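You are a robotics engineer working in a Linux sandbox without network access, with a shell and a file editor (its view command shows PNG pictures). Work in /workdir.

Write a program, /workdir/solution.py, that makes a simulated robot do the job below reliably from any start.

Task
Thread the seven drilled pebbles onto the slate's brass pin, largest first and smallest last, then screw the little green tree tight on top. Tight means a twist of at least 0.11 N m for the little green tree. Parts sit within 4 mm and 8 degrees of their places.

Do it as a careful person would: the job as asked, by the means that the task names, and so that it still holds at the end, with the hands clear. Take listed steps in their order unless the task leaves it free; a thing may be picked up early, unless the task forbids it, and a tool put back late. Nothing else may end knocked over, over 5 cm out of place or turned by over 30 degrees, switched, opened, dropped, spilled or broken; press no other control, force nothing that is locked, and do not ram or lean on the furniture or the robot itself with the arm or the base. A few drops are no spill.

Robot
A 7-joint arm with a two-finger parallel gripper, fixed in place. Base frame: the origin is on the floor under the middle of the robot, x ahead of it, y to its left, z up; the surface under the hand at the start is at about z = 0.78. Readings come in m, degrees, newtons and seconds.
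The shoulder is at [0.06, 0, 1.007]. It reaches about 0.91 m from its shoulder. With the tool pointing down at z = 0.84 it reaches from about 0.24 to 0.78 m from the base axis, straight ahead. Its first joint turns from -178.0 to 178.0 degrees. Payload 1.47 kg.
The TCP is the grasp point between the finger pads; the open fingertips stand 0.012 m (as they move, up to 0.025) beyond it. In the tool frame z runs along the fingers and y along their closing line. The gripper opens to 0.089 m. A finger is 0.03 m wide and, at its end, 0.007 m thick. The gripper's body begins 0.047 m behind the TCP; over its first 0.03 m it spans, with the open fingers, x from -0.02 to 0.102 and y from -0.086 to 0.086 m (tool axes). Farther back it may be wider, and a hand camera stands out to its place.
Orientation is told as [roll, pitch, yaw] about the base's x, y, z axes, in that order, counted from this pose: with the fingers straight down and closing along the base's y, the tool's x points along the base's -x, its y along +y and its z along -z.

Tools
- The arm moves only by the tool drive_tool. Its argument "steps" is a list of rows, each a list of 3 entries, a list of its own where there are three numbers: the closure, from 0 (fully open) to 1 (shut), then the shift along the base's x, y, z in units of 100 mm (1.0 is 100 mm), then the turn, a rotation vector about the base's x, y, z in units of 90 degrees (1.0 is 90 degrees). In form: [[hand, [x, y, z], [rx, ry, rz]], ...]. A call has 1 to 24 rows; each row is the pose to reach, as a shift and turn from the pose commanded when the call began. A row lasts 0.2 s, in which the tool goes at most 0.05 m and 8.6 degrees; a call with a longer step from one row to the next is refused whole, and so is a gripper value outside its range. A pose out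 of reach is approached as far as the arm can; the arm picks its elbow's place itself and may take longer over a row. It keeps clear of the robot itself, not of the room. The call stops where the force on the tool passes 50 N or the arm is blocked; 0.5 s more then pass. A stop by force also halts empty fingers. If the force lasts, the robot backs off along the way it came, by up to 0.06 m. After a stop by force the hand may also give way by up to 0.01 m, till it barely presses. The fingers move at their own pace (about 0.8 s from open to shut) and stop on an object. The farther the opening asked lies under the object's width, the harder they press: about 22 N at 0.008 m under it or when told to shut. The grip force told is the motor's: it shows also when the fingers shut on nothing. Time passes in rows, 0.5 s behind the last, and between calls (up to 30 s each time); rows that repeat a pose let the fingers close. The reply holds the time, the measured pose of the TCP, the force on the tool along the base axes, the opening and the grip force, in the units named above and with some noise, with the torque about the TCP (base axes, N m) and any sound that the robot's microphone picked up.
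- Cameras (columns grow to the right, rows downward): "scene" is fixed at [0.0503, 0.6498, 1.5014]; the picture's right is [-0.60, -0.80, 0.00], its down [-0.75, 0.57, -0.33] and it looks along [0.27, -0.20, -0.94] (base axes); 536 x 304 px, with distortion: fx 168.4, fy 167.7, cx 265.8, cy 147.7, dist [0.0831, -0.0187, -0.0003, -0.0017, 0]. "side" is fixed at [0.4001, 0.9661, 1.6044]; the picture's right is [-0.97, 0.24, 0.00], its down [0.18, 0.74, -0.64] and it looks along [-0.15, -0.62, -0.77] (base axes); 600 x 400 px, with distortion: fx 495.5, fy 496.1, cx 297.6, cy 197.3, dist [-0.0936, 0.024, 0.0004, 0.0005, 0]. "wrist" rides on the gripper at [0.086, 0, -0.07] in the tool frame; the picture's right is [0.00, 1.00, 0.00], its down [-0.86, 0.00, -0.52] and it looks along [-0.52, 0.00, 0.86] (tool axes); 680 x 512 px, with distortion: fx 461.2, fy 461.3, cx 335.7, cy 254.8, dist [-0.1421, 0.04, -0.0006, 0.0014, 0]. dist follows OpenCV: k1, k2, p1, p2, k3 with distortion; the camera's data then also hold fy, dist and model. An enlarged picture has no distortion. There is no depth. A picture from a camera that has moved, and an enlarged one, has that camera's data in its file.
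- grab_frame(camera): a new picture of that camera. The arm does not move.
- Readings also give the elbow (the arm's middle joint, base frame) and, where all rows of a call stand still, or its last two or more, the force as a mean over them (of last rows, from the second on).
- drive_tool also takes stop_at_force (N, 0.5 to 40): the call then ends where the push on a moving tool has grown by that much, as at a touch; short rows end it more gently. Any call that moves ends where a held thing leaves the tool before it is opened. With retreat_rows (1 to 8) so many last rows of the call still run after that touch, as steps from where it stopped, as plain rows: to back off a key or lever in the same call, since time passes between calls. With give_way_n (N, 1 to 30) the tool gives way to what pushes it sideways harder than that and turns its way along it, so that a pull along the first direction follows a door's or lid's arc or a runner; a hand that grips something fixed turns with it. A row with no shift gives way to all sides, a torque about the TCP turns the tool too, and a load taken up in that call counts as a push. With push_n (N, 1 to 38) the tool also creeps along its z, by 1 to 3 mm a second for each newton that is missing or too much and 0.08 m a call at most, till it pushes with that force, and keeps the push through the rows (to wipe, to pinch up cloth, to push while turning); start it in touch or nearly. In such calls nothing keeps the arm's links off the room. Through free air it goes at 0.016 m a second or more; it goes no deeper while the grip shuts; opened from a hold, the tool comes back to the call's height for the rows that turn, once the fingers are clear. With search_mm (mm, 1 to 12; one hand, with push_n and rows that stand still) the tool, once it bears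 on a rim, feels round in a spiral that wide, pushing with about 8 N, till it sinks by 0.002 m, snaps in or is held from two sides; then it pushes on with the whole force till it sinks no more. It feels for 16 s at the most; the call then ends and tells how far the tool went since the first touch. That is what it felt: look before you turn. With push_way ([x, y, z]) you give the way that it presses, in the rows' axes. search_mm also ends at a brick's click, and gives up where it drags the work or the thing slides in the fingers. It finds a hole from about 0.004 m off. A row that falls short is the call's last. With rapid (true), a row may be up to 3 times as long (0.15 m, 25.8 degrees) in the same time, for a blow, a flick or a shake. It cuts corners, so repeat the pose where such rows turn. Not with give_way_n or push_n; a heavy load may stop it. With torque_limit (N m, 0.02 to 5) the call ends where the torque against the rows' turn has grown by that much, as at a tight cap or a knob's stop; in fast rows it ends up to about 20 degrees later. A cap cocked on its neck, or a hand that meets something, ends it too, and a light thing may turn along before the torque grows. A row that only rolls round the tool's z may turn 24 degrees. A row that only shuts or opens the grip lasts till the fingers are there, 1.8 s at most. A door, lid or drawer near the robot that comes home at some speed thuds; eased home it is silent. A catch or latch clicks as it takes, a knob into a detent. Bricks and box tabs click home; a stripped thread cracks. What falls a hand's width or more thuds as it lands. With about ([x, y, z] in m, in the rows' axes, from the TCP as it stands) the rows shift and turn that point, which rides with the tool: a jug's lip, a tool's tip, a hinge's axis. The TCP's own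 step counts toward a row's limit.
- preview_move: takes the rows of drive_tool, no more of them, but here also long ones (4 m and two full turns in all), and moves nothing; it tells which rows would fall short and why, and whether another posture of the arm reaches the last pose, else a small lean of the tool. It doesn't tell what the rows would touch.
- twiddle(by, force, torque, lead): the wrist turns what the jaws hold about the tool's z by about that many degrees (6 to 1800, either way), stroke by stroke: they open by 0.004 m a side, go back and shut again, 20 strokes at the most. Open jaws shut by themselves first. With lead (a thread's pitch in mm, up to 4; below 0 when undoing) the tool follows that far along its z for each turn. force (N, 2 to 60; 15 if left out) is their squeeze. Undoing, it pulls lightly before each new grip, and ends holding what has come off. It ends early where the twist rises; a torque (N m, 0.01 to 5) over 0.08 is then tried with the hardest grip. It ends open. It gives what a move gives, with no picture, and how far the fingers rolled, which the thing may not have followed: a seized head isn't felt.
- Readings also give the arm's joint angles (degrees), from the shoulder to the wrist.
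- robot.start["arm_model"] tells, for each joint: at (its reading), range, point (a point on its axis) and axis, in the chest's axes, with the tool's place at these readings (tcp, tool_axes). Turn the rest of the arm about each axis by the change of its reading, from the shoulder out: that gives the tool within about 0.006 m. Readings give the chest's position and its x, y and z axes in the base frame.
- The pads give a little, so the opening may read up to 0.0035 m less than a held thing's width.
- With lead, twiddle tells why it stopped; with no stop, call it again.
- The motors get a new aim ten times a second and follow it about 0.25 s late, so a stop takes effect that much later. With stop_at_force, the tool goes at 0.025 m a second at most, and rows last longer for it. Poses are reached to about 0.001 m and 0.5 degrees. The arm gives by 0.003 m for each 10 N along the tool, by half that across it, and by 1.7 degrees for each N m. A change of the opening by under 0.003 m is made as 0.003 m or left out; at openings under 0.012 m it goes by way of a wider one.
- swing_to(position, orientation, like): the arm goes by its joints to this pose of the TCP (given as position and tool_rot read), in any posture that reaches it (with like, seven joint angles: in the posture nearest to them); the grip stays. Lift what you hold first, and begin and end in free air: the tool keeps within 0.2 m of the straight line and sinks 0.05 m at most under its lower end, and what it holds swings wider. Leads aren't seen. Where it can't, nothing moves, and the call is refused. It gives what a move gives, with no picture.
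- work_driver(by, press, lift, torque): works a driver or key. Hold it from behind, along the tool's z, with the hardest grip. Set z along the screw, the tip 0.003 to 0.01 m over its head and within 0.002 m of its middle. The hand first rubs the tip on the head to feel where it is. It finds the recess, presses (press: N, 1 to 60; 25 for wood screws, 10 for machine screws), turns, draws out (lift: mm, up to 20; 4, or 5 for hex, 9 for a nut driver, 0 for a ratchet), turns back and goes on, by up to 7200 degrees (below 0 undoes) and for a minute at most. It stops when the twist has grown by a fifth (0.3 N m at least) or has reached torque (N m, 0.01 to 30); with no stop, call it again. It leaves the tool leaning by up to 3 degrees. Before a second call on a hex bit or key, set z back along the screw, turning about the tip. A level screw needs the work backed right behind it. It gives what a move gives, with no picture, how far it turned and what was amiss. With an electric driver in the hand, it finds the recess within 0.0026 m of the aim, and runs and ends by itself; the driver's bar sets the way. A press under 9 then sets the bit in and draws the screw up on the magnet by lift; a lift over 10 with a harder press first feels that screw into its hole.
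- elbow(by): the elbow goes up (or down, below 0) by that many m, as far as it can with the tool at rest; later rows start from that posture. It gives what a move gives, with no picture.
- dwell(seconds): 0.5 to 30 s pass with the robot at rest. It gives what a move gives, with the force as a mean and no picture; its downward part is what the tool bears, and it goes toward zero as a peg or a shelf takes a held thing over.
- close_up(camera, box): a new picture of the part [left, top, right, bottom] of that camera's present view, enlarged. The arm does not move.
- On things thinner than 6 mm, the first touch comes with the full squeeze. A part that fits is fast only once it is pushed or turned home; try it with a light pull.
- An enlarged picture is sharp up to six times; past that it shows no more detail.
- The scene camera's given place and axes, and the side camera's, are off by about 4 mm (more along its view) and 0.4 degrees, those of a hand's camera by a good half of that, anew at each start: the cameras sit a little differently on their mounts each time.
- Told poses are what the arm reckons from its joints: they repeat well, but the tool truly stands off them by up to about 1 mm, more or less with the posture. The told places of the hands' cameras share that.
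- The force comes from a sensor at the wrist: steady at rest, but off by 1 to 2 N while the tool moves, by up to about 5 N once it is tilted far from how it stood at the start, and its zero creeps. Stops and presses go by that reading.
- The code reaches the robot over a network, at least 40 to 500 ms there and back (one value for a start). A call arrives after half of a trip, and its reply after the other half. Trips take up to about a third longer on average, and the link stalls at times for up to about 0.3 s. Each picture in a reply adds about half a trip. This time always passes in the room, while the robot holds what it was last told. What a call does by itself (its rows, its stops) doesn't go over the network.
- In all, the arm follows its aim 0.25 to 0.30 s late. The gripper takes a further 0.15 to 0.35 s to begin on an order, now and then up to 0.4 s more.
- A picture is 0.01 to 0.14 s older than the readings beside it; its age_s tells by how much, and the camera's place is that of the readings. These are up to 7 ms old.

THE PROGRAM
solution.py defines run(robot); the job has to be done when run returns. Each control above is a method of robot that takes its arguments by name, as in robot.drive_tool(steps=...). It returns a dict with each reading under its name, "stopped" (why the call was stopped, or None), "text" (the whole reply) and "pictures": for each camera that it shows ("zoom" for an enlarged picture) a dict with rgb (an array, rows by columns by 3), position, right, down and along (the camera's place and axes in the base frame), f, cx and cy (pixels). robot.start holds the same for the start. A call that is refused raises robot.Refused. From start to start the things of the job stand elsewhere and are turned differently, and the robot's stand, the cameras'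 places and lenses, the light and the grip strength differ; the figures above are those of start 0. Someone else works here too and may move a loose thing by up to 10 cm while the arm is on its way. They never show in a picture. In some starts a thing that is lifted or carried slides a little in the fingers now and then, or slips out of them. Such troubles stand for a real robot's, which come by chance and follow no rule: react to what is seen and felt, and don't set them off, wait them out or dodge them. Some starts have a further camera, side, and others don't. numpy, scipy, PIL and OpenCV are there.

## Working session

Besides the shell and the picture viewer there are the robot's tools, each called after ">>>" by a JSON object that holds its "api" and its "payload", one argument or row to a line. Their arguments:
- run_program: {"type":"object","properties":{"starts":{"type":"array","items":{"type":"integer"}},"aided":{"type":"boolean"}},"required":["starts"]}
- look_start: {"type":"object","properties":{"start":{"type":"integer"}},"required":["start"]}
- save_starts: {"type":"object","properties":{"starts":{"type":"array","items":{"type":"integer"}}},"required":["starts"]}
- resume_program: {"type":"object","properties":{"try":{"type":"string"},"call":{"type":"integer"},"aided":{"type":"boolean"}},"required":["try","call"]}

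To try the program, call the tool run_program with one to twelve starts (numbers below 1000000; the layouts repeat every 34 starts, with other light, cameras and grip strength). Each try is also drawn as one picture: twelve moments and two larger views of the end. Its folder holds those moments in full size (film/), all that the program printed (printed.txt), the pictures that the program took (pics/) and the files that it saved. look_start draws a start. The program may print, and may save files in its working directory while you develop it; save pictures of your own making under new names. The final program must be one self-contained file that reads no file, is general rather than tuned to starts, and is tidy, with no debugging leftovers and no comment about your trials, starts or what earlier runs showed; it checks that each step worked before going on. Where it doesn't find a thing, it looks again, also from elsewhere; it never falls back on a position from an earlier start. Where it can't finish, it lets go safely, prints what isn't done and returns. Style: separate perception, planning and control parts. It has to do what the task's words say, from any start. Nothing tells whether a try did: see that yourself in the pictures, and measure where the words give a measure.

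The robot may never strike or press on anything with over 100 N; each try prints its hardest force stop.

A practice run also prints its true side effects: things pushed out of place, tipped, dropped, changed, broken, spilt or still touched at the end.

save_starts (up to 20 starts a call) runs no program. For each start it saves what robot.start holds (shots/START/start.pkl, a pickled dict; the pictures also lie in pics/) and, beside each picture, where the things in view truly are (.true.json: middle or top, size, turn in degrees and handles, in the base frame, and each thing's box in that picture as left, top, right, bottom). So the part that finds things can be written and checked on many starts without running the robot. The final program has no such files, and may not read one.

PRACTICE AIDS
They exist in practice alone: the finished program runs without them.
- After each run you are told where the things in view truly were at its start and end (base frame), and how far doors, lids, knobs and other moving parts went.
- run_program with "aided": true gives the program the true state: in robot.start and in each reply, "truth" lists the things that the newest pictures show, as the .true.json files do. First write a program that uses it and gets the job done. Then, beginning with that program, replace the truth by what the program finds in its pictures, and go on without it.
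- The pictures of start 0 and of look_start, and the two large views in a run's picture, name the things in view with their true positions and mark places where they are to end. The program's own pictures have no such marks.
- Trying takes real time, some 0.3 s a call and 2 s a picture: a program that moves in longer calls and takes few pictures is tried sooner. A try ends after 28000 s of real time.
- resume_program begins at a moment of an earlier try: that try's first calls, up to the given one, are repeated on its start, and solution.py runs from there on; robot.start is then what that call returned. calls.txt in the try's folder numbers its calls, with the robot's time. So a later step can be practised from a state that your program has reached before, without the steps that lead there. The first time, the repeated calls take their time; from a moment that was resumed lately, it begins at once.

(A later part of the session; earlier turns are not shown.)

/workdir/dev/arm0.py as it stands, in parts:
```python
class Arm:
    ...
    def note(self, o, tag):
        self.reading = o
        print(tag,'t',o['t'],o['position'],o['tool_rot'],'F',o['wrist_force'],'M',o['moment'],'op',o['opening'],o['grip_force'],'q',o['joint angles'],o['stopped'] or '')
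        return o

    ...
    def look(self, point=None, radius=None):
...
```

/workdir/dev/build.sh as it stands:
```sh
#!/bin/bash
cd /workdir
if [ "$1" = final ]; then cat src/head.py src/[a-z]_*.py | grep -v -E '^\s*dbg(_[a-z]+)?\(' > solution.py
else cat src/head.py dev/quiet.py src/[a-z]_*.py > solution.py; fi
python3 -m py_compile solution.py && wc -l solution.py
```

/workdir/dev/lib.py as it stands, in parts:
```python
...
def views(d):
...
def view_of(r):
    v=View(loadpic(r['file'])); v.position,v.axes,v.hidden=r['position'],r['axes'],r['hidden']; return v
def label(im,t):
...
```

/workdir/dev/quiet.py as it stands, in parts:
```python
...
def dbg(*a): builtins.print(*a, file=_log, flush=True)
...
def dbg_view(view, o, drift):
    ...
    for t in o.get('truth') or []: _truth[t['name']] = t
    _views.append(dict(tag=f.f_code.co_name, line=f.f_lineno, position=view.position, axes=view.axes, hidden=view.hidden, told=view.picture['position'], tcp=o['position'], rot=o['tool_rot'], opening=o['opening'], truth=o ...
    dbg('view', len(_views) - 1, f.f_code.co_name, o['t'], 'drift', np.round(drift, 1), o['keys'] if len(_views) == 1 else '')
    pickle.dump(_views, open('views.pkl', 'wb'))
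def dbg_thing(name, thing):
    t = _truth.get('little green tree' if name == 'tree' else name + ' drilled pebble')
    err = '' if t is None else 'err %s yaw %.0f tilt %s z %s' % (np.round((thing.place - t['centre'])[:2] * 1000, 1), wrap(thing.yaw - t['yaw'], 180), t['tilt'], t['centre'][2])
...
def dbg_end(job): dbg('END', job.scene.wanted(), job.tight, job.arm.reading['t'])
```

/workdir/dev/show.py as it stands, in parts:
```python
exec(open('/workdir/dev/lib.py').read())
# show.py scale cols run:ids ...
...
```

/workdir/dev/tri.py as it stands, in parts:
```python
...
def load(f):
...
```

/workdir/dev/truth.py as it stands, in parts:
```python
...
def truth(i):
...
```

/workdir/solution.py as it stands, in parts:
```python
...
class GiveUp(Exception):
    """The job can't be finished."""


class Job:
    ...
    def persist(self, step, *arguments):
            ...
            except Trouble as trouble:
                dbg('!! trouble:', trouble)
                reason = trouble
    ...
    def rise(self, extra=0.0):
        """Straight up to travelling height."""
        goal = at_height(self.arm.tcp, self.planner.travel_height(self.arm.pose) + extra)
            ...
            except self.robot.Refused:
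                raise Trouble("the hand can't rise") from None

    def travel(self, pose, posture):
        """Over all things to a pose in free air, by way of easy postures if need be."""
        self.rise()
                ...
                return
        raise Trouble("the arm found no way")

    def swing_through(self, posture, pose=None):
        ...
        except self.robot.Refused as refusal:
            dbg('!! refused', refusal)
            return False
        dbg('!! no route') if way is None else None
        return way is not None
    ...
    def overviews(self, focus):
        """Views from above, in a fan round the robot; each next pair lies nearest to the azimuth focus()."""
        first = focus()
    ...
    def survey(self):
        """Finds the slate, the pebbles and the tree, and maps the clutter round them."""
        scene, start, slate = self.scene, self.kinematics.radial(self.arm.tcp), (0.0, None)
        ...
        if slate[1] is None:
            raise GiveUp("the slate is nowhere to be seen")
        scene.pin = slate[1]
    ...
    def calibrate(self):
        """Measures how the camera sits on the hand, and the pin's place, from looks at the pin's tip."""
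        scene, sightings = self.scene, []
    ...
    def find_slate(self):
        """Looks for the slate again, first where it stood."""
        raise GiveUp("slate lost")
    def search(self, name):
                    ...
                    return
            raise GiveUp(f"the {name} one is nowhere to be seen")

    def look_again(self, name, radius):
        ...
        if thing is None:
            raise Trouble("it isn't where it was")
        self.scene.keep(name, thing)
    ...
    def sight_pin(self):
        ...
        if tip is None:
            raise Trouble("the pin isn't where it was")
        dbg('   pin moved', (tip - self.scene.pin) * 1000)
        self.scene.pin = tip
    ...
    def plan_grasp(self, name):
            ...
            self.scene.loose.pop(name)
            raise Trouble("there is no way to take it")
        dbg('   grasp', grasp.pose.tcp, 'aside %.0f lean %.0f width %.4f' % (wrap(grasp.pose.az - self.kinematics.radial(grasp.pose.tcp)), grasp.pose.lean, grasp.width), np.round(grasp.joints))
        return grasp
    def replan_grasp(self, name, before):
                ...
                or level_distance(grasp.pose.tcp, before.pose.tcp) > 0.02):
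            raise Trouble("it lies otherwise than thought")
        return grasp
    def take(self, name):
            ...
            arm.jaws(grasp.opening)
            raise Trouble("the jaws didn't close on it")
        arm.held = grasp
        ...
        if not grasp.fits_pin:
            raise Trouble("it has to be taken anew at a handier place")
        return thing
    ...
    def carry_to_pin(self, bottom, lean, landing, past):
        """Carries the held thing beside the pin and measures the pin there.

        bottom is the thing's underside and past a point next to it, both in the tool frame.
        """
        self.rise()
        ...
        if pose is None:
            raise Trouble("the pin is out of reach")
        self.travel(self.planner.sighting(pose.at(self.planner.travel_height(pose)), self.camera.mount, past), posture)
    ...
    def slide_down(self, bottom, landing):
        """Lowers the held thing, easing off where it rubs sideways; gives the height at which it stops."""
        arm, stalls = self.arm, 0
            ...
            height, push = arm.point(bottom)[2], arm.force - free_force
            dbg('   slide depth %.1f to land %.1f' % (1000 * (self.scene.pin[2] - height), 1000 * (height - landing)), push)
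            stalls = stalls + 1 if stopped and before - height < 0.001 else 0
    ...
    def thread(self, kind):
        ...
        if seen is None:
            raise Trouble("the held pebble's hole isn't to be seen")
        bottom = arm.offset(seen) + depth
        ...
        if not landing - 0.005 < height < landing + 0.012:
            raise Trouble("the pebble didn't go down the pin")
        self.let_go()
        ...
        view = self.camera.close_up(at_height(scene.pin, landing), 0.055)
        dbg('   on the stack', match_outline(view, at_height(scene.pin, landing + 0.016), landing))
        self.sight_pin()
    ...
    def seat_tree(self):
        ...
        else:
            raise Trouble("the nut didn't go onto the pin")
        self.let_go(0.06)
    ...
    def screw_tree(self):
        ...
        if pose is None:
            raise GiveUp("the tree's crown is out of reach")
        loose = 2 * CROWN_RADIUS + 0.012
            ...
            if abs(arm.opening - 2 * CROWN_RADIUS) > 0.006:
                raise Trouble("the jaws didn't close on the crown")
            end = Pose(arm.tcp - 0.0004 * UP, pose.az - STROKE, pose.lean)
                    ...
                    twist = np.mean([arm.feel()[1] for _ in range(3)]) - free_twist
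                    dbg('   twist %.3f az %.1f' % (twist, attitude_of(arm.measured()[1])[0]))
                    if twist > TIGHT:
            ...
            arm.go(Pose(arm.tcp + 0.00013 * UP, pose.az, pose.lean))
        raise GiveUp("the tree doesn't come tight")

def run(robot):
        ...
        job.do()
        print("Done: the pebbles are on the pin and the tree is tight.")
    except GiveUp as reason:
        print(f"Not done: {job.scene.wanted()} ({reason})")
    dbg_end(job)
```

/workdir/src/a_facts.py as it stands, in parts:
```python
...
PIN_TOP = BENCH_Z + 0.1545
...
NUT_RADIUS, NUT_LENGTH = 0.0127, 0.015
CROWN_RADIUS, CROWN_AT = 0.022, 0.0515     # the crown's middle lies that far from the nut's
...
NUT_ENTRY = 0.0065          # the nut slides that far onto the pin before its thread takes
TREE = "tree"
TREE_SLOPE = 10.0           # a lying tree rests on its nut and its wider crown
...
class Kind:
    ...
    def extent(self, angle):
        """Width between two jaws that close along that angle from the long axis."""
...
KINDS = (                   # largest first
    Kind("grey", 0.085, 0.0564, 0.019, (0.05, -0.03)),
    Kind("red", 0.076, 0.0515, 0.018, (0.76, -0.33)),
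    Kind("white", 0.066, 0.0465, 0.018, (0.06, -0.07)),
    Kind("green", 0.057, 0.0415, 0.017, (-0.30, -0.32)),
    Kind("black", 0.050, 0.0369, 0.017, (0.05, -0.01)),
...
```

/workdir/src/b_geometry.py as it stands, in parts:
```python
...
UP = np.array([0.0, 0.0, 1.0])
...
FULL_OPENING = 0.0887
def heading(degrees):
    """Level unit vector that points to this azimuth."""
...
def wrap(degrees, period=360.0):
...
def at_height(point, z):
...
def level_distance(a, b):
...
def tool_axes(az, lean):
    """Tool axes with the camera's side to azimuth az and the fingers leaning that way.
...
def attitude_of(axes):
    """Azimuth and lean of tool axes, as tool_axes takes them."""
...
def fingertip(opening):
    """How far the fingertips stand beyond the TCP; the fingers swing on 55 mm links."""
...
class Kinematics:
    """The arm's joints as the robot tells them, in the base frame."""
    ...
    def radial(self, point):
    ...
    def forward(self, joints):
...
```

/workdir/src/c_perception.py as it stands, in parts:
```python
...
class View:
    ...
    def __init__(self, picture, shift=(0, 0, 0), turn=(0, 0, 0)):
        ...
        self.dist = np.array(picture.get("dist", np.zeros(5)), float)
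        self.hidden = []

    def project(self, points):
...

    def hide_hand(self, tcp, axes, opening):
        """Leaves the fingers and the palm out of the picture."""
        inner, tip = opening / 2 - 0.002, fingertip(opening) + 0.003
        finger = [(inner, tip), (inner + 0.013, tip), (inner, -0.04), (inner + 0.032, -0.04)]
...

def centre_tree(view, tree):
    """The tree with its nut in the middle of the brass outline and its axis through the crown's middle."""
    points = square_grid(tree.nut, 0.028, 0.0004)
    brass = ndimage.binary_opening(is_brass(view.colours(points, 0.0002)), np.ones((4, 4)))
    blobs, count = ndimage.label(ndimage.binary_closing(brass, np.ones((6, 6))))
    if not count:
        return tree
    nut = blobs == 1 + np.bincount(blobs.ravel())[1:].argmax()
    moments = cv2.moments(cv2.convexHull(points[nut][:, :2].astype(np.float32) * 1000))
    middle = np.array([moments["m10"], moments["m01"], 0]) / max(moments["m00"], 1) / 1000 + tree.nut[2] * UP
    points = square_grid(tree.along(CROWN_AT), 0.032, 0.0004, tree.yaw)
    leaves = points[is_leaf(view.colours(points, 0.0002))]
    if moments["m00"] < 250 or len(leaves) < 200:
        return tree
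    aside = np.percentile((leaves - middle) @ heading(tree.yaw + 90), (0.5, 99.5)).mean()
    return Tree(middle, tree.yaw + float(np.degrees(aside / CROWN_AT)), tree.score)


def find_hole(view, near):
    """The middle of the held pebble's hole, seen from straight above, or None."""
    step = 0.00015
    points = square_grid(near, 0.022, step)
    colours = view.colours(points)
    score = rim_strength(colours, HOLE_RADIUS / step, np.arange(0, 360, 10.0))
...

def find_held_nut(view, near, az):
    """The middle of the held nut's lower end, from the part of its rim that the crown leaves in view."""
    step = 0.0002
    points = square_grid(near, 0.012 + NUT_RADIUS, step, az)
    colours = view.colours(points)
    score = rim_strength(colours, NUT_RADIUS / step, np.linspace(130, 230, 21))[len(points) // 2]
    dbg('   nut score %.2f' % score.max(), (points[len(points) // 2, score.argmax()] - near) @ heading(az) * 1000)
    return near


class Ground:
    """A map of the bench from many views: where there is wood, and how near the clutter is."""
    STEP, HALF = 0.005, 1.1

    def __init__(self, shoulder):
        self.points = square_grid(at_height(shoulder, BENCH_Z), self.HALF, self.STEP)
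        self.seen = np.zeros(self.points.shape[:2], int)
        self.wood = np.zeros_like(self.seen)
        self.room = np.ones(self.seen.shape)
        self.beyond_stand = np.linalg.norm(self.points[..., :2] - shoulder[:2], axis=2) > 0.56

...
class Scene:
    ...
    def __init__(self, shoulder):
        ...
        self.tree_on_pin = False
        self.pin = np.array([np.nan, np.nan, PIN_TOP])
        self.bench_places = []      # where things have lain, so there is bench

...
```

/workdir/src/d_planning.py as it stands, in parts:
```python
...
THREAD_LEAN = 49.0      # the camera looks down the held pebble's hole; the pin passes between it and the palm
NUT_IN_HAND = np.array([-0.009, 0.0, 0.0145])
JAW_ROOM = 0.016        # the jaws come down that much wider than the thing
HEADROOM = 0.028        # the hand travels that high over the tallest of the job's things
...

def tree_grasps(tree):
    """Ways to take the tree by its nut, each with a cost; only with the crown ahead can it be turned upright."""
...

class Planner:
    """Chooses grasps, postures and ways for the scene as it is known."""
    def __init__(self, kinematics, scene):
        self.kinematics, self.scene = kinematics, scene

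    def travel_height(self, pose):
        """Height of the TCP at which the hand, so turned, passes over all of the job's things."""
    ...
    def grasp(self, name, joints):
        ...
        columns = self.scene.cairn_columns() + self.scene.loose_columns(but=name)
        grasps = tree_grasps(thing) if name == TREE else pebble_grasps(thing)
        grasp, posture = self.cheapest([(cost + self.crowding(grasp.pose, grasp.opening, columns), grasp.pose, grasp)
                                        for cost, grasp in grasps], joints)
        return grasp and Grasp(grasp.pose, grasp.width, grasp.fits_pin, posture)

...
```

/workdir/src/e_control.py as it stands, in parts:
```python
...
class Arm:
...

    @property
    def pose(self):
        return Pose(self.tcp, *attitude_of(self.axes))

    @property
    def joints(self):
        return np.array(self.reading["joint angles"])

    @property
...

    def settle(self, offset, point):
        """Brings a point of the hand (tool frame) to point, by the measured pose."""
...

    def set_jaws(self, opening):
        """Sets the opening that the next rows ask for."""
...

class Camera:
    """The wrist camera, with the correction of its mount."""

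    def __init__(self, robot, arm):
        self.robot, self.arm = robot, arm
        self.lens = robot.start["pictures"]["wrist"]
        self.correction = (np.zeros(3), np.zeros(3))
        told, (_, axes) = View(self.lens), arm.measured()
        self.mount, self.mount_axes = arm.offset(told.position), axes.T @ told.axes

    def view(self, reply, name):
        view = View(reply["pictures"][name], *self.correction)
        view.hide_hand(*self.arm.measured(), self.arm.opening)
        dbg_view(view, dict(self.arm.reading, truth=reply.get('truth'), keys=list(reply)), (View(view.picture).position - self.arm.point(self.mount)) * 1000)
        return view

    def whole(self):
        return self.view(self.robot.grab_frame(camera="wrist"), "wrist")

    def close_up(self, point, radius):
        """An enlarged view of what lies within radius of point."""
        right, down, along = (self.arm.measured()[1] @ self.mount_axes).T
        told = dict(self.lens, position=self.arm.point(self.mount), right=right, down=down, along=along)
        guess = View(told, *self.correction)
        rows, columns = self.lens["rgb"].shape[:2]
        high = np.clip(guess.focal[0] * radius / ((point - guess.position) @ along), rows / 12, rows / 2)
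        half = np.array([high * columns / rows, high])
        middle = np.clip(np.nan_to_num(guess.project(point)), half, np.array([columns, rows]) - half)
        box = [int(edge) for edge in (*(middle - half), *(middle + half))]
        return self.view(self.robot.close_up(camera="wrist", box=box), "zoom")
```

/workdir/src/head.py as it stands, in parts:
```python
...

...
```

View /workdir/dev/a.jpg

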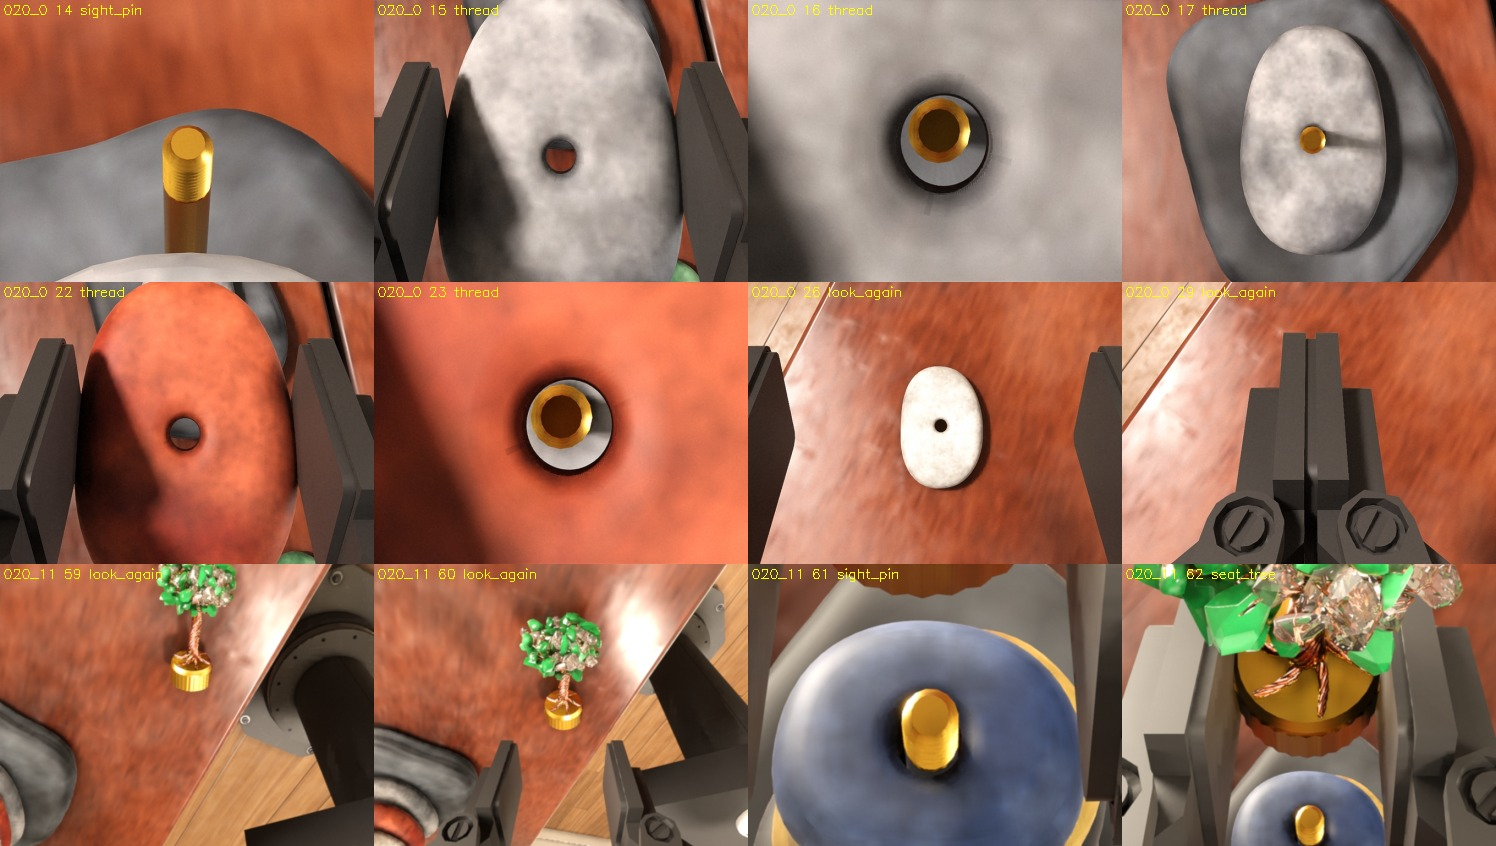

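```bash
cd /workdir && python3 - <<'EOF'
def sub(path,old,new,count=1):
    s=open(path).read(); assert old in s,(path,old); open(path,'w').write(s.replace(old,new,count))
def between(path,a,b,new):
    s=open(path).read(); i=s.index(a); j=s.index(b,i) if b else len(s); open(path,'w').write(s[:i]+new+s[j:])
P='src/c_perception.py'
between(P,'def centre_tree','def find_hole','''def centre_tree(view, tree):
    """The tree, placed by the outline of its nut's free end and the middle of its crown."""
    points = square_grid(tree.nut, 0.028, 0.0004)
    brass = ndimage.binary_opening(is_brass(view.colours(points, 0.0002)), np.ones((4, 4)))
    blobs, count = ndimage.label(ndimage.binary_closing(brass, np.ones((6, 6))))
    crown = square_grid(tree.along(CROWN_AT), 0.032, 0.0004)
    leaves = crown[is_leaf(view.colours(crown, 0.0002))]
    if not count or len(leaves) < 200:
        return tree
    nut = points[blobs == 1 + np.bincount(blobs.ravel())[1:].argmax()]
    around = np.radians(np.arange(0, 360, 10))[:, None]
    for _ in range(2):
        way, side = heading(tree.yaw), heading(tree.yaw + 90)
        rim = np.cos(around) * side + np.sin(around) * np.cross(tree.along(1) - tree.nut, side)
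        rim = view.slide(tree.along(-NUT_LENGTH / 2) + NUT_RADIUS * rim, tree.nut[2])
        along = np.percentile(nut @ way, 0.5) - (rim @ way).min()
        across = np.percentile((nut - tree.nut) @ side, (1, 99)).mean()
        skew = np.percentile((leaves - tree.nut) @ side, (0.5, 99.5)).mean() - across
        tree = Tree(tree.nut + along * way + across * side, tree.yaw + float(np.degrees(skew / CROWN_AT)), tree.score)
    return tree


''')
between(P,'def find_held_nut','class Ground','''def find_held_nut(view, near, az):
    """The middle of the held nut's lower end, taken at near's height, by the rear part of its rim; or None."""
    step = 0.0002
    points = square_grid(near, 0.009 + NUT_RADIUS, step, az)
    middle = len(points) // 2
    score = rim_strength(view.colours(points), NUT_RADIUS / step, np.linspace(135, 225, 31))[middle]
    found = peaks(score[None], 0.85 * score.max(), 5, 3)
    dbg('   nut', [(round(float(score[c]), 2), round((c - middle) * step * 1000, 1)) for _, c in peaks(score[None], 0.3, 5, 4)])
    return points[middle, min(found)[1]] if score.max() > 0.4 else None


def shows_crown(view, middle):
    """Whether the tree's crown stands round middle, seen from above."""
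    points = square_grid(middle, 0.04, 0.001)
    leaves = points[is_leaf(view.colours(points, 0.0004))]
    dbg('   crown', len(leaves), (np.median(leaves, axis=0) - middle) * 1000 if len(leaves) else '')
    return len(leaves) > 300 and level_distance(np.median(leaves, axis=0), middle) < 0.012


''')
sub(P,"        self.pin = np.array([np.nan, np.nan, PIN_TOP])\n","        self.pin = np.array([np.nan, np.nan, PIN_TOP])      # its tip\n        self.pin_lost = False\n")
sub(P,"        self.hidden = []\n","        self.hidden = []            # outlines of what is left out of the picture\n        self.hand = None            # TCP and tool axes as the picture was taken\n")
sub(P,"    def hide_hand(self, tcp, axes, opening):\n        \"\"\"Leaves the fingers and the palm out of the picture.\"\"\"\n","""    def in_hand(self, point):
        \"\"\"A point in the tool frame.\"\"\"
        tcp, axes = self.hand
        return axes.T @ (point - tcp)

    def hide_hand(self, opening):
        \"\"\"Leaves the fingers and the palm out of the picture.\"\"\"
        tcp, axes = self.hand
""")
P='src/d_planning.py'
sub(P,"NUT_IN_HAND = np.array([-0.009, 0.0, 0.0145])\n","")
between(P,'def tree_grasps','class Planner','''def tree_grasp(tree, az, lean, fits_pin):
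    """The fingertips just clear the floor; for the pin, the nut's free end lies at the pads' edge."""
    x, slope = -0.0085 if fits_pin else 0.0, np.radians(lean)
    deepest = 0.015 * abs(np.sin(slope)) + fingertip(2 * NUT_RADIUS) * np.cos(slope)
    under_tcp = tree.floor + 0.0008 + deepest - tree.nut[2]
    nut = np.array([x, 0, (x * np.sin(slope) + under_tcp) / np.cos(slope)])
    return Grasp(pose_with(nut, tree.nut, az, lean), 2 * NUT_RADIUS, fits_pin)


def tree_grasps(tree):
    """Ways to take the tree by its nut, each with a cost; only with the crown ahead can it be turned upright."""
    for lean, cost in ((-10, 0), (-20, 0.7), (0, 1.0)):
        yield cost, tree_grasp(tree, tree.yaw, lean, True)
    for turn, lean in ((0, 15), (180, -15), (180, 10), (180, 35)):
        yield 5, tree_grasp(tree, tree.yaw + turn, lean, False)


''')
sub(P,'''    @property
    def opening(self):
        return min(FULL_OPENING, self.width + JAW_ROOM)
''','''    @property
    def opening(self):
        return min(FULL_OPENING, self.width + JAW_ROOM)

    def resembles(self, other):
        return (self.pose.lean == other.pose.lean and abs(wrap(self.pose.az - other.pose.az)) < 25
                and level_distance(self.pose.tcp, other.pose.tcp) < 0.02)
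''')
sub(P,"        self.kinematics, self.scene = kinematics, scene\n","        self.kinematics, self.scene = kinematics, scene\n        self.failed = []            # grasps that didn't work\n")
between(P,"        grasps = tree_grasps(thing) if","        return grasp and","""        options = [(cost + self.crowding(grasp.pose, grasp.opening, columns) + 2.5 * sum(map(grasp.resembles, self.failed)),
                    grasp.pose, grasp)
                   for cost, grasp in (tree_grasps(thing) if name == TREE else pebble_grasps(thing))]
        grasp, posture = self.cheapest(options, joints)
""")
P='src/e_control.py'
between(P,'    def settle','    def set_jaws','')
between(P,'class Camera',None,'''class Camera:
    """The wrist camera, with the correction of its mount."""

    def __init__(self, robot, arm):
        self.robot, self.arm = robot, arm
        self.lens = robot.start["pictures"]["wrist"]
        self.correction = (np.zeros(3), np.zeros(3))
        self.mount_axes = arm.measured()[1].T @ View(self.lens).axes
        self.told_mounts = [arm.offset(self.lens["position"])]

    @property
    def mount(self):
        """The camera's told place in the tool frame; the arm creeps between a reading and a picture, hence the mean."""
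        return np.mean(self.told_mounts, axis=0)

    def view(self, reply, name):
        picture, axes = reply["pictures"][name], self.arm.measured()[1]
        self.told_mounts.append(self.arm.offset(picture["position"]))
        view = View(picture, *self.correction)
        view.hand = (picture["position"] - axes @ self.mount, axes)
        view.hide_hand(self.arm.opening)
        dbg_view(view, dict(self.arm.reading, truth=reply.get('truth')), (view.hand[0] - self.arm.tcp) * 1000)
        return view

    def whole(self):
        return self.view(self.robot.grab_frame(camera="wrist"), "wrist")

    def close_up(self, point, radius):
        """An enlarged view of what lies within radius of point."""
        right, down, along = (self.arm.measured()[1] @ self.mount_axes).T
        told = dict(self.lens, position=self.arm.point(self.mount), right=right, down=down, along=along)
        guess = View(told, *self.correction)
        rows, columns = self.lens["rgb"].shape[:2]
        high = np.clip(guess.focal[0] * radius / ((point - guess.position) @ along), rows / 12, rows / 2)
        half = np.array([high * columns / rows, high])
        middle = np.clip(np.nan_to_num(guess.project(point)), half, np.array([columns, rows]) - half)
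        box = [int(edge) for edge in (*(middle - half), *(middle + half))]
        return self.view(self.robot.close_up(camera="wrist", box=box), "zoom")
''')
sub(P,'''    def set_jaws''','''    def bring(self, offset, point, **options):
        """Shifts the hand so that a point of it (tool frame) comes to point."""
        self.go(point - self.axes @ offset, **options)

    def set_jaws''')
sub('dev/quiet.py',", o['keys'] if len(_views) == 1 else '')",")")
sub('dev/quiet.py',"hidden=view.hidden,","hidden=view.hidden, hand=view.hand,")
sub('dev/lib.py',"r['hidden']; return v","r['hidden']; v.hand=r.get('hand'); return v")
EOF
cat > src/f_job.py <<'EOF'


# ---------------------------------------------------------------- the job

LOOK_DOWN = 31.2        # at this lean the wrist camera looks straight down
SURE = 0.24             # things found with a lower score are looked for further
STROKE = 96.0
TIGHT = 0.17            # N m, with a margin over what is asked


class GiveUp(Exception):
    """The job can't be finished."""


class Job:
    def __init__(self, robot):
        self.robot = robot
        self.kinematics = Kinematics(robot.start)
        self.arm = Arm(robot)
        self.camera = Camera(robot, self.arm)
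        self.scene = Scene(self.kinematics.shoulder)
        self.planner = Planner(self.kinematics, self.scene)
        self.tight = False

    def do(self):
        self.persist(self.survey)
        self.persist(self.calibrate)
        for kind in KINDS:
            self.persist(self.thread, kind)
        self.persist(self.fit_tree)
        self.rise(0.05)

    def persist(self, step, *arguments):
        for _ in range(12):
            try:
                dbg('==', step.__name__, *[a.name for a in arguments])
                self.free_hand()
                if self.scene.pin_lost:
                    self.find_slate()
                return step(*arguments)
            except Trouble as trouble:
                dbg('!! trouble:', trouble)
                reason = trouble
        raise GiveUp(reason)

    # -------- getting about

    def rise(self, extra=0.0):
        """Straight up to travelling height."""
        goal = at_height(self.arm.tcp, self.planner.travel_height(self.arm.pose) + extra)
        if self.arm.tcp[2] < goal[2] - 0.003 and not self.arm.move(goal, step=0.03):
            posture = self.kinematics.solve(goal, self.arm.axes, self.arm.joints, margin=2.0)
            try:
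                self.arm.swing(goal, self.arm.axes, self.arm.joints if posture is None else posture)
            except self.robot.Refused:
                raise Trouble("the hand can't rise") from None

    def travel(self, pose, posture):
        """Over all things to a pose in free air, by way of easy postures if need be."""
        self.rise()
        if not self.arm.held and self.arm.closure > 0:
            self.arm.jaws(FULL_OPENING)
        exact = self.kinematics.solve(pose.tcp, pose.axes, posture)
        posture = posture if exact is None else exact
        for hubs in ([], [self.arm.tcp], [pose.tcp], [self.arm.tcp, pose.tcp]):
            if all(self.swing_through(self.planner.hub(point)) for point in hubs) and self.swing_through(posture, pose):
                return
        raise Trouble("the arm found no way")

    def swing_through(self, posture, pose=None):
        way = self.planner.route(self.arm.joints, posture, hand_spheres(self.arm.opening),
                                 self.scene.top() + 0.018, 0.04 if self.arm.held else 0.12)
        try:
            for joints in way or []:
                last = pose is not None and joints is way[-1]
                self.arm.swing(*((pose.tcp, pose.axes) if last else self.kinematics.forward(joints)[:2]), joints)
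        except self.robot.Refused as refusal:
            dbg('!! refused', refusal)
            return False
        dbg('!! no route') if way is None else None
        return way is not None

    def aim_camera(self, place, aside=0.0, lean=LOOK_DOWN):
        """Brings the camera to a place, the hand turned aside from the arm; False if that can't be done."""
        pose = pose_with(self.camera.mount, place, self.kinematics.radial(place) + aside, lean)
        for posture in self.kinematics.postures(pose.tcp, pose.az, pose.lean)[:1]:
            try:
                self.travel(pose, posture)
                return True
            except Trouble:
                pass
        return False

    def look_down_on(self, point, height):
        """Brings the camera over a point, or as near to that as the arm reaches."""
        inward = -heading(self.kinematics.radial(point))
        if not any(self.aim_camera(at_height(point, height) + shift * inward) for shift in (0, 0.06, -0.06, 0.12)):
            raise Trouble("the camera can't get there")

    # -------- looking

    def overviews(self, focus):
        """Views from above, in a fan round the robot; each next pair lies nearest to the azimuth focus()."""
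        columns = [focus() + 30 * k for k in range(-5, 7)]
        for _ in range(7):
            column = min(columns, key=lambda az: abs(wrap(az - focus())))
            columns.remove(column)
            out = level_distance(self.arm.tcp, self.kinematics.shoulder) > 0.56
            for radius in (0.72, 0.48) if out else (0.48, 0.72):
                if self.aim_camera(at_height(self.kinematics.shoulder, 1.2) + radius * heading(column)):
                    yield self.camera.whole()

    def note_things(self, view, centre, half):
        """Keeps what a view shows of things that are lost, seen surely, or were seen less well before."""
        for name, thing in self.scene.find(view, centre, half).items():
            known = self.scene.loose.get(name)
            moved = known and thing.score > SURE and level_distance(thing.place, known.place) > 0.015
            if known is None or moved or thing.score > known.score:
                self.scene.keep(name, thing)
                dbg_thing(name, thing)

    def survey(self):
        """Finds the slate, the pebbles and the tree, and maps the clutter round them."""
        scene, start, slate = self.scene, self.kinematics.radial(self.arm.tcp), (0.0, None)

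        def focus():
            sure = [thing.place for thing in scene.loose.values() if thing.score > SURE]
            return self.kinematics.radial(np.mean(sure, axis=0)) if sure else start

        for count, view in enumerate(self.overviews(focus), 1):
            scene.ground.add(view)
            self.note_things(view, view.position, 0.38)
            slate = max([slate] + find_slates(view, view.position, 0.38), key=lambda found: found[0])
            least = SURE if count < 8 else 0
            found = all(name in scene.loose and scene.loose[name].score > least for name in scene.wanted())
            if found and slate[0] > (1.1 if count < 8 else 0.8) and count % 2 == 0 and count >= 4:
                break
        if slate[1] is None:
            raise GiveUp("the slate is nowhere to be seen")
        scene.pin = slate[1]
        dbg('   slate', slate)
        scene.bench_places = [thing.place for thing in scene.loose.values() if thing.score > SURE]
        scene.ground.mark_clutter(scene.cairn_columns() + scene.loose_columns())

    def calibrate(self):
        """Measures how the camera sits on the hand, and the pin's place, from looks at the pin's tip."""
        scene, sightings = self.scene, []
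        for aside, lean, height, offset in ((0, LOOK_DOWN, 0.25, 0.06), (45, 20, 0.16, 0), (45, 49, 0.17, 0.04),
                                            (45, 49, 0.17, -0.04), (-45, 49, 0.17, 0), (-45, 20, 0.19, -0.05)):
            place = scene.pin + height * UP + offset * heading(self.kinematics.radial(scene.pin) + aside + 90)
            if self.aim_camera(place, aside, lean):
                self.arm.feel()
                view = self.sight_pin(0.012 if sightings else 0.02)
                sightings.append((view, scene.pin))
        if len(sightings) < 4:
            raise Trouble("the pin can't be seen from enough sides")
        *self.camera.correction, scene.pin = fit_mount(sightings)
        dbg('   pin', scene.pin)

    def sight_pin(self, half=0.006):
        """Updates the pin's place from a close look, which it returns."""
        view = self.camera.close_up(self.scene.pin, half + 0.006)
        tip = find_pin(view, self.scene.pin, half)
        self.scene.pin_lost = tip is None
        if tip is None:
            raise Trouble("the pin isn't where it was")
        dbg('   pin moved', (tip - self.scene.pin) * 1000)
        self.scene.pin = tip
        return view

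    def views_round(self, point):
        """Views from above: first over point, then in a fan."""
        if self.aim_camera(at_height(point, 1.2)):
            yield self.camera.whole()
        yield from self.overviews(lambda: self.kinematics.radial(point))

    def find_slate(self):
        """Looks for the slate again, first where it stood."""
        height = self.scene.pin[2]
        for view in self.views_round(self.scene.pin):
            for _, place in sorted(find_slates(view, view.position, 0.3), key=lambda found: -found[0]):
                self.scene.pin = at_height(place, height)
                try:
                    self.look_down_on(place, height + 0.24)
                    return self.sight_pin(0.028)
                except Trouble:
                    pass
        raise GiveUp("the slate is nowhere to be seen")

    def search(self, name):
        """Looks for a lost thing, first where it was last."""
        for view in self.views_round(self.scene.last_seen.get(name, self.scene.pin)):
            self.note_things(view, view.position, 0.38)
            if name in self.scene.loose:
                return
        raise GiveUp(f"the {name} one is nowhere to be seen")

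    def look_again(self, name, radius):
        """Updates the places of a thing and its neighbours from a close look."""
        known = self.scene.loose.pop(name)
        self.note_things(self.camera.close_up(known.place, radius), known.place, radius)
        if name not in self.scene.loose:
            raise Trouble("it isn't where it was")

    # -------- taking and putting down

    def plan_grasp(self, name):
        grasp = self.planner.grasp(name, self.arm.joints)
        if grasp is None:
            self.scene.loose.pop(name)
            raise Trouble("there is no way to take it")
        dbg('   grasp', grasp.pose.tcp, 'aside %.0f lean %.0f width %.4f' % (wrap(grasp.pose.az - self.kinematics.radial(grasp.pose.tcp)), grasp.pose.lean, grasp.width), np.round(grasp.joints))
        return grasp

    def take(self, name):
        """Grips a loose thing so that it can go onto the pin, and gives it as it lay."""
        if name not in self.scene.loose:
            self.search(name)
        self.look_down_on(self.scene.loose[name].place, 1.1)
        self.look_again(name, 0.13)
        grasp = self.plan_grasp(name)
        try:
            self.grip(name, grasp)
        except Trouble:
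            self.planner.failed.append(grasp)
            raise
        thing = self.scene.loose.pop(name)
        if not self.arm.held.fits_pin:
            raise Trouble("it has to be taken anew at a handier place")
        return thing

    def grip(self, name, planned):
        """Goes down to a thing, looks at it once more from close by, and shuts the jaws on it."""
        arm = self.arm
        self.travel(planned.pose.at(self.planner.travel_height(planned.pose)), planned.joints)
        arm.jaws(planned.opening)
        arm.go(planned.pose.tcp + 0.06 * UP, step=0.006, stop_at_force=6)
        self.look_again(name, 0.075)
        grasp = self.plan_grasp(name)
        if not grasp.resembles(planned):
            raise Trouble("it lies otherwise than thought")
        arm.go(grasp.pose.at(grasp.pose.tcp[2] + 0.05), step=0.01)
        arm.go(grasp.pose, step=0.005, stop_at_force=6)
        arm.jaws(grasp.width - 0.009)
        if abs(arm.opening - grasp.width) > 0.005:
            raise Trouble("the jaws didn't close on it")
        arm.held = grasp
        arm.set_jaws(0.0)

    def free_hand(self):
        """Puts what the hand holds back, or on a handier place, and loosens the jaws."""
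        arm, grasp = self.arm, self.arm.held
        if grasp:
            self.rise()
            pose, posture = (grasp.pose, grasp.joints) if grasp.fits_pin else self.planner.set_down(grasp, arm.joints)
            self.travel(pose.at(self.planner.travel_height(pose)), posture)
            arm.move(pose.tcp - 0.001 * UP, step=0.005, stop_at_force=5)
            self.scene.last_seen[self.scene.wanted()[0]] = pose.tcp
        if arm.reading["grip_force"] > 3:
            self.let_go()

    def let_go(self):
        self.arm.held = None
        self.arm.jaws(self.arm.opening + JAW_ROOM)

    # -------- onto the pin

    def carry_to_pin(self, bottom, lean, landing, past):
        """Carries the held thing beside the pin and measures the pin there.

        bottom is the thing's underside and past a point next to it, both in the tool frame.
        """
        self.rise()
        pose, posture = self.planner.over_pin(bottom, lean, landing, self.arm.held.opening, self.arm.joints)
        if pose is None:
            raise Trouble("the pin is out of reach")
        self.travel(self.planner.sighting(pose.at(self.planner.travel_height(pose)), self.camera.mount, past), posture)
        self.arm.feel()
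        self.sight_pin()

    def slide_down(self, bottom, landing):
        """Lowers the held thing, easing off where it rubs sideways; gives the height at which it stops."""
        arm, stalls = self.arm, 0
        free_force, _ = arm.feel()
        for _ in range(40):
            before = arm.point(bottom)[2]
            entering = before > self.scene.pin[2] - 0.022
            drop = min(0.008 if entering else 0.035, before - landing + 0.006)
            stopped = not arm.move(arm.tcp - drop * UP, step=0.002 if entering else 0.005, rest=2, stop_at_force=3.5)
            height, push = arm.point(bottom)[2], arm.force - free_force
            dbg('   slide depth %.1f to land %.1f' % (1000 * (self.scene.pin[2] - height), 1000 * (height - landing)), push)
            stalls = stalls + 1 if stopped and before - height < 0.001 else 0
            if stalls == 3 or height < landing + (0.002 if stopped else -0.004):
                break
            sideways = np.hypot(*push[:2])
            if sideways > 0.9:
                arm.go(arm.tcp + 0.0005 * at_height(push, 0) / sideways)
        return height

    def thread(self, kind):
        arm, scene = self.arm, self.scene
        pebble = self.take(kind.name)
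        hole = arm.offset(pebble.hole) * [1, 0, 1]
        depth, ahead = -(kind.height - 0.001) * arm.axes.T @ UP, arm.axes.T @ heading(arm.pose.az)
        front = kind.extent(arm.pose.az - pebble.yaw) / 2
        landing = scene.level()
        self.carry_to_pin(hole + depth, THREAD_LEAN, landing, hole + depth / 2 + (front + 0.012) * ahead)
        view = self.camera.close_up(arm.point(hole), 0.03)
        seen = find_hole(view, arm.point(hole))
        if seen is None:
            raise Trouble("the held pebble's hole isn't to be seen")
        bottom = view.in_hand(seen) + depth
        arm.bring(bottom, at_height(scene.pin, arm.point(bottom)[2]))
        arm.bring(bottom, scene.pin + 0.013 * UP, step=0.005)
        self.camera.close_up(arm.point(bottom - depth), 0.008)
        height = self.slide_down(bottom, landing)
        if not landing - 0.004 < height < landing + 0.012:
            raise Trouble("the pebble didn't go down the pin")
        self.let_go()
        self.rise()
        view = self.camera.close_up(at_height(scene.pin, landing), 0.055)
        dbg('   on the stack', (lambda p: p and (p.kind.name, round(p.score, 2)))(match_outline(view, at_height(scene.pin, landing + 0.016), landing)))
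        scene.stacked.append(kind)

    # -------- the tree

    def fit_tree(self):
        if not self.scene.tree_on_pin:
            self.seat_tree()
        self.screw_tree()

    def seat_tree(self):
        """Turns the tree upright and stands its nut on the pin's end."""
        arm, scene = self.arm, self.scene
        tree = self.take(TREE)
        base = arm.offset(tree.along(-NUT_LENGTH / 2)) * [1, 0, 1]
        lean = arm.pose.lean + 90 - TREE_SLOPE
        back = -tool_axes(0, lean).T @ heading(0)
        self.carry_to_pin(base, lean, scene.pin[2] - NUT_ENTRY, base + (NUT_RADIUS + 0.007) * back)
        way = heading(arm.pose.az)
        for along in (0, 0, 0.0015, -0.0015, 0.003, -0.003):
            view = self.camera.close_up(arm.point(base), 0.025)
            seen = find_held_nut(view, arm.point(base), arm.pose.az)
            if seen is None:
                raise Trouble("the held nut isn't to be seen")
            base = view.in_hand(seen) * [1, 0, 1]
            arm.bring(base, at_height(scene.pin, arm.point(base)[2]) + along * way)
            height = self.slide_down(base, scene.pin[2] - NUT_ENTRY - 0.003)
            if self.feels_caught(way):
                break
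            base = base + (scene.pin[2] - height) * arm.axes.T @ UP     # it stood on the pin's tip
            arm.go(arm.tcp + 0.012 * UP)
        else:
            raise Trouble("the nut didn't go onto the pin")
        arm.held = None
        arm.jaws(2 * CROWN_RADIUS + JAW_ROOM)
        scene.tree_on_pin = True
        arm.go(arm.tcp - 0.06 * way, step=0.02)

    def feels_caught(self, way):
        """Whether the held nut, lifted a little, meets the pin to both sides; if so it is left in the middle."""
        arm = self.arm
        arm.go(arm.tcp + 0.002 * UP)
        start, (free_force, _), ends = arm.tcp, arm.feel(), []
        for side in (1, -1):
            stopped = not arm.move(start + side * 0.003 * way, step=0.0005, rest=2, stop_at_force=2)
            push = -side * (arm.force - free_force) @ way
            dbg('   probe', side, stopped, round(push, 1), (arm.measured()[0] - start) @ way * 1000)
            if not stopped and push < 1.2:
                return False
            ends.append(arm.tcp)
        arm.go(np.mean(ends, axis=0))
        arm.move(arm.tcp - 0.002 * UP, step=0.0005, stop_at_force=2)
        return True

    def screw_tree(self):
        arm, scene = self.arm, self.scene
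        pose, posture = self.planner.strokes(scene.pin[2] - NUT_ENTRY + NUT_LENGTH / 2 + CROWN_AT, STROKE)
        if pose is None:
            raise GiveUp("the tree's crown is out of reach")
        loose = 2 * CROWN_RADIUS + 0.012
        self.travel(pose.at(self.planner.travel_height(pose)), posture)
        if not shows_crown(self.camera.close_up(pose.tcp, 0.05), pose.tcp):
            scene.tree_on_pin = False
            scene.last_seen[TREE] = scene.pin
            raise Trouble("the tree doesn't stand on the pin")
        arm.set_jaws(loose + 0.01)
        arm.go(pose, step=0.005, stop_at_force=4)
        for stroke in range(24):
            free_force, free_twist = arm.feel()
            arm.jaws(0.0)
            if abs(arm.opening - 2 * CROWN_RADIUS) > 0.006:
                raise Trouble("the jaws didn't close on the crown")
            end = Pose(arm.tcp - 0.0004 * UP, pose.az - STROKE, pose.lean)
            if not arm.move(end, turn=4.1, rest=0, torque_limit=0.09):
                for _ in range(10):
                    twist = np.mean([arm.feel()[1] for _ in range(3)]) - free_twist
                    dbg('   twist %.3f az %.1f' % (twist, attitude_of(arm.measured()[1])[0]))
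                    if twist > TIGHT:
                        self.tight = True
                        break
                    arm.move(Pose(arm.tcp, arm.pose.az - 2, pose.lean), turn=0.5)
            arm.jaws(loose)
            if self.tight:
                return
            arm.go(Pose(arm.tcp + 0.00013 * UP, pose.az, pose.lean))
        raise GiveUp("the tree doesn't come tight")


def run(robot):
    job = Job(robot)
    try:
        job.do()
        print("Done: the pebbles are on the pin and the tree is tight.")
    except GiveUp as reason:
        print(f"Not done: {job.scene.wanted()} ({reason})")
    dbg_end(job)
EOF
dev/build.sh
cat > dev/t_tree.py <<'EOF'
exec(open('/workdir/dev/lib.py').read())
R=views('/workdir/runs/020_start11'); t=truth(11)['little green tree']
def rep(v,t,tag):
    c=np.array(t['centre']); r=find_tree(v,c,0.075); w=heading(t['yaw']+180); e=(r.along(0.027)-c)*1000
    print(tag,'along %.1f across %.1f yaw %.1f'%(e@w,e@heading(t['yaw']+270),wrap(r.yaw-t['yaw']-180)))
for i in (59,60): rep(view_of(R[i]),t,i)
for s,p,t in pickle.load(open('/workdir/dev/trees.pkl','rb')): rep(View(p),t,s)
EOF
python3 -W ignore dev/t_tree.py
```

```text
1444 solution.py
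59 along 1.4 across -0.2 yaw 0.3
60 along 1.1 across 0.1 yaw 0.6
0 along 1.2 across -2.2 yaw 0.7
3 along 2.4 across 3.7 yaw 0.4
13 along 1.4 across 0.3 yaw 0.8
2 along -1.7 across 3.1 yaw 0.4
22 along -1.6 across 0.9 yaw 0.9
29 along 1.1 across -0.7 yaw 0.9
5 along 0.1 across -0.4 yaw -3.3
6 along -0.6 across -1.1 yaw 0.5
8 along -1.7 across 0.4 yaw 0.3
```

```bash
cd /workdir && ls && ls dev src runs | head -100 && wc -l src/*.py && cat dev/build.sh
```

```text
__pycache__
dev
pics
runs
shots
solution.py
src
start0
dev:
a.jpg
arm0.py
b.jpg
build.sh
collect1.py
data.py
feas.py
layout.py
lib.py
lib0.py
m_scene_0.jpg
m_scene_1.jpg
m_scene_2.jpg
m_side_0.jpg
m_side_1.jpg
m_side_2.jpg
m_wrist_0.jpg
m_wrist_1.jpg
m_wrist_2.jpg
m_wrist_3.jpg
mont.py
mt.py
p.sh
prof.py
quiet.py
run1.py
run2.py
run3.py
run4.py
run5.py
show.py
stats.py
t_coil.py
t_coil2.py
t_coil3.py
t_hull.py
t_pin.py
t_plan.py
t_survey.py
t_tree.py
top.jpg
trees.pkl
tri.py
truth.py

runs:
003_start2
004_start0
005_start0
006_start0
007_start0
008_start0
009_start0
010_start0
011_start0
012_start0
013_start0
014_start0
015_start0
016_start0
017_start0
017_start3
018_start11
018_start13
018_start19
018_start2
018_start22
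018_start24
018_start29
018_start31
018_start33
018_start5
018_start6
018_start8
019_start0
019_start11
020_start0
020_start11

src:
a_facts.py
b_geometry.py
c_perception.py
d_planning.py
e_control.py
f_job.py
head.py
   48 src/a_facts.py
  121 src/b_geometry.py
  439 src/c_perception.py
  237 src/d_planning.py
  155 src/e_control.py
  417 src/f_job.py
    8 src/head.py
 1425 total
#!/bin/bash
cd /workdir
if [ "$1" = final ]; then cat src/head.py src/[a-z]_*.py | grep -v -E '^\s*dbg(_[a-z]+)?\(' > solution.py
else cat src/head.py dev/quiet.py src/[a-z]_*.py > solution.py; fi
python3 -m py_compile solution.py && wc -l solution.py
```

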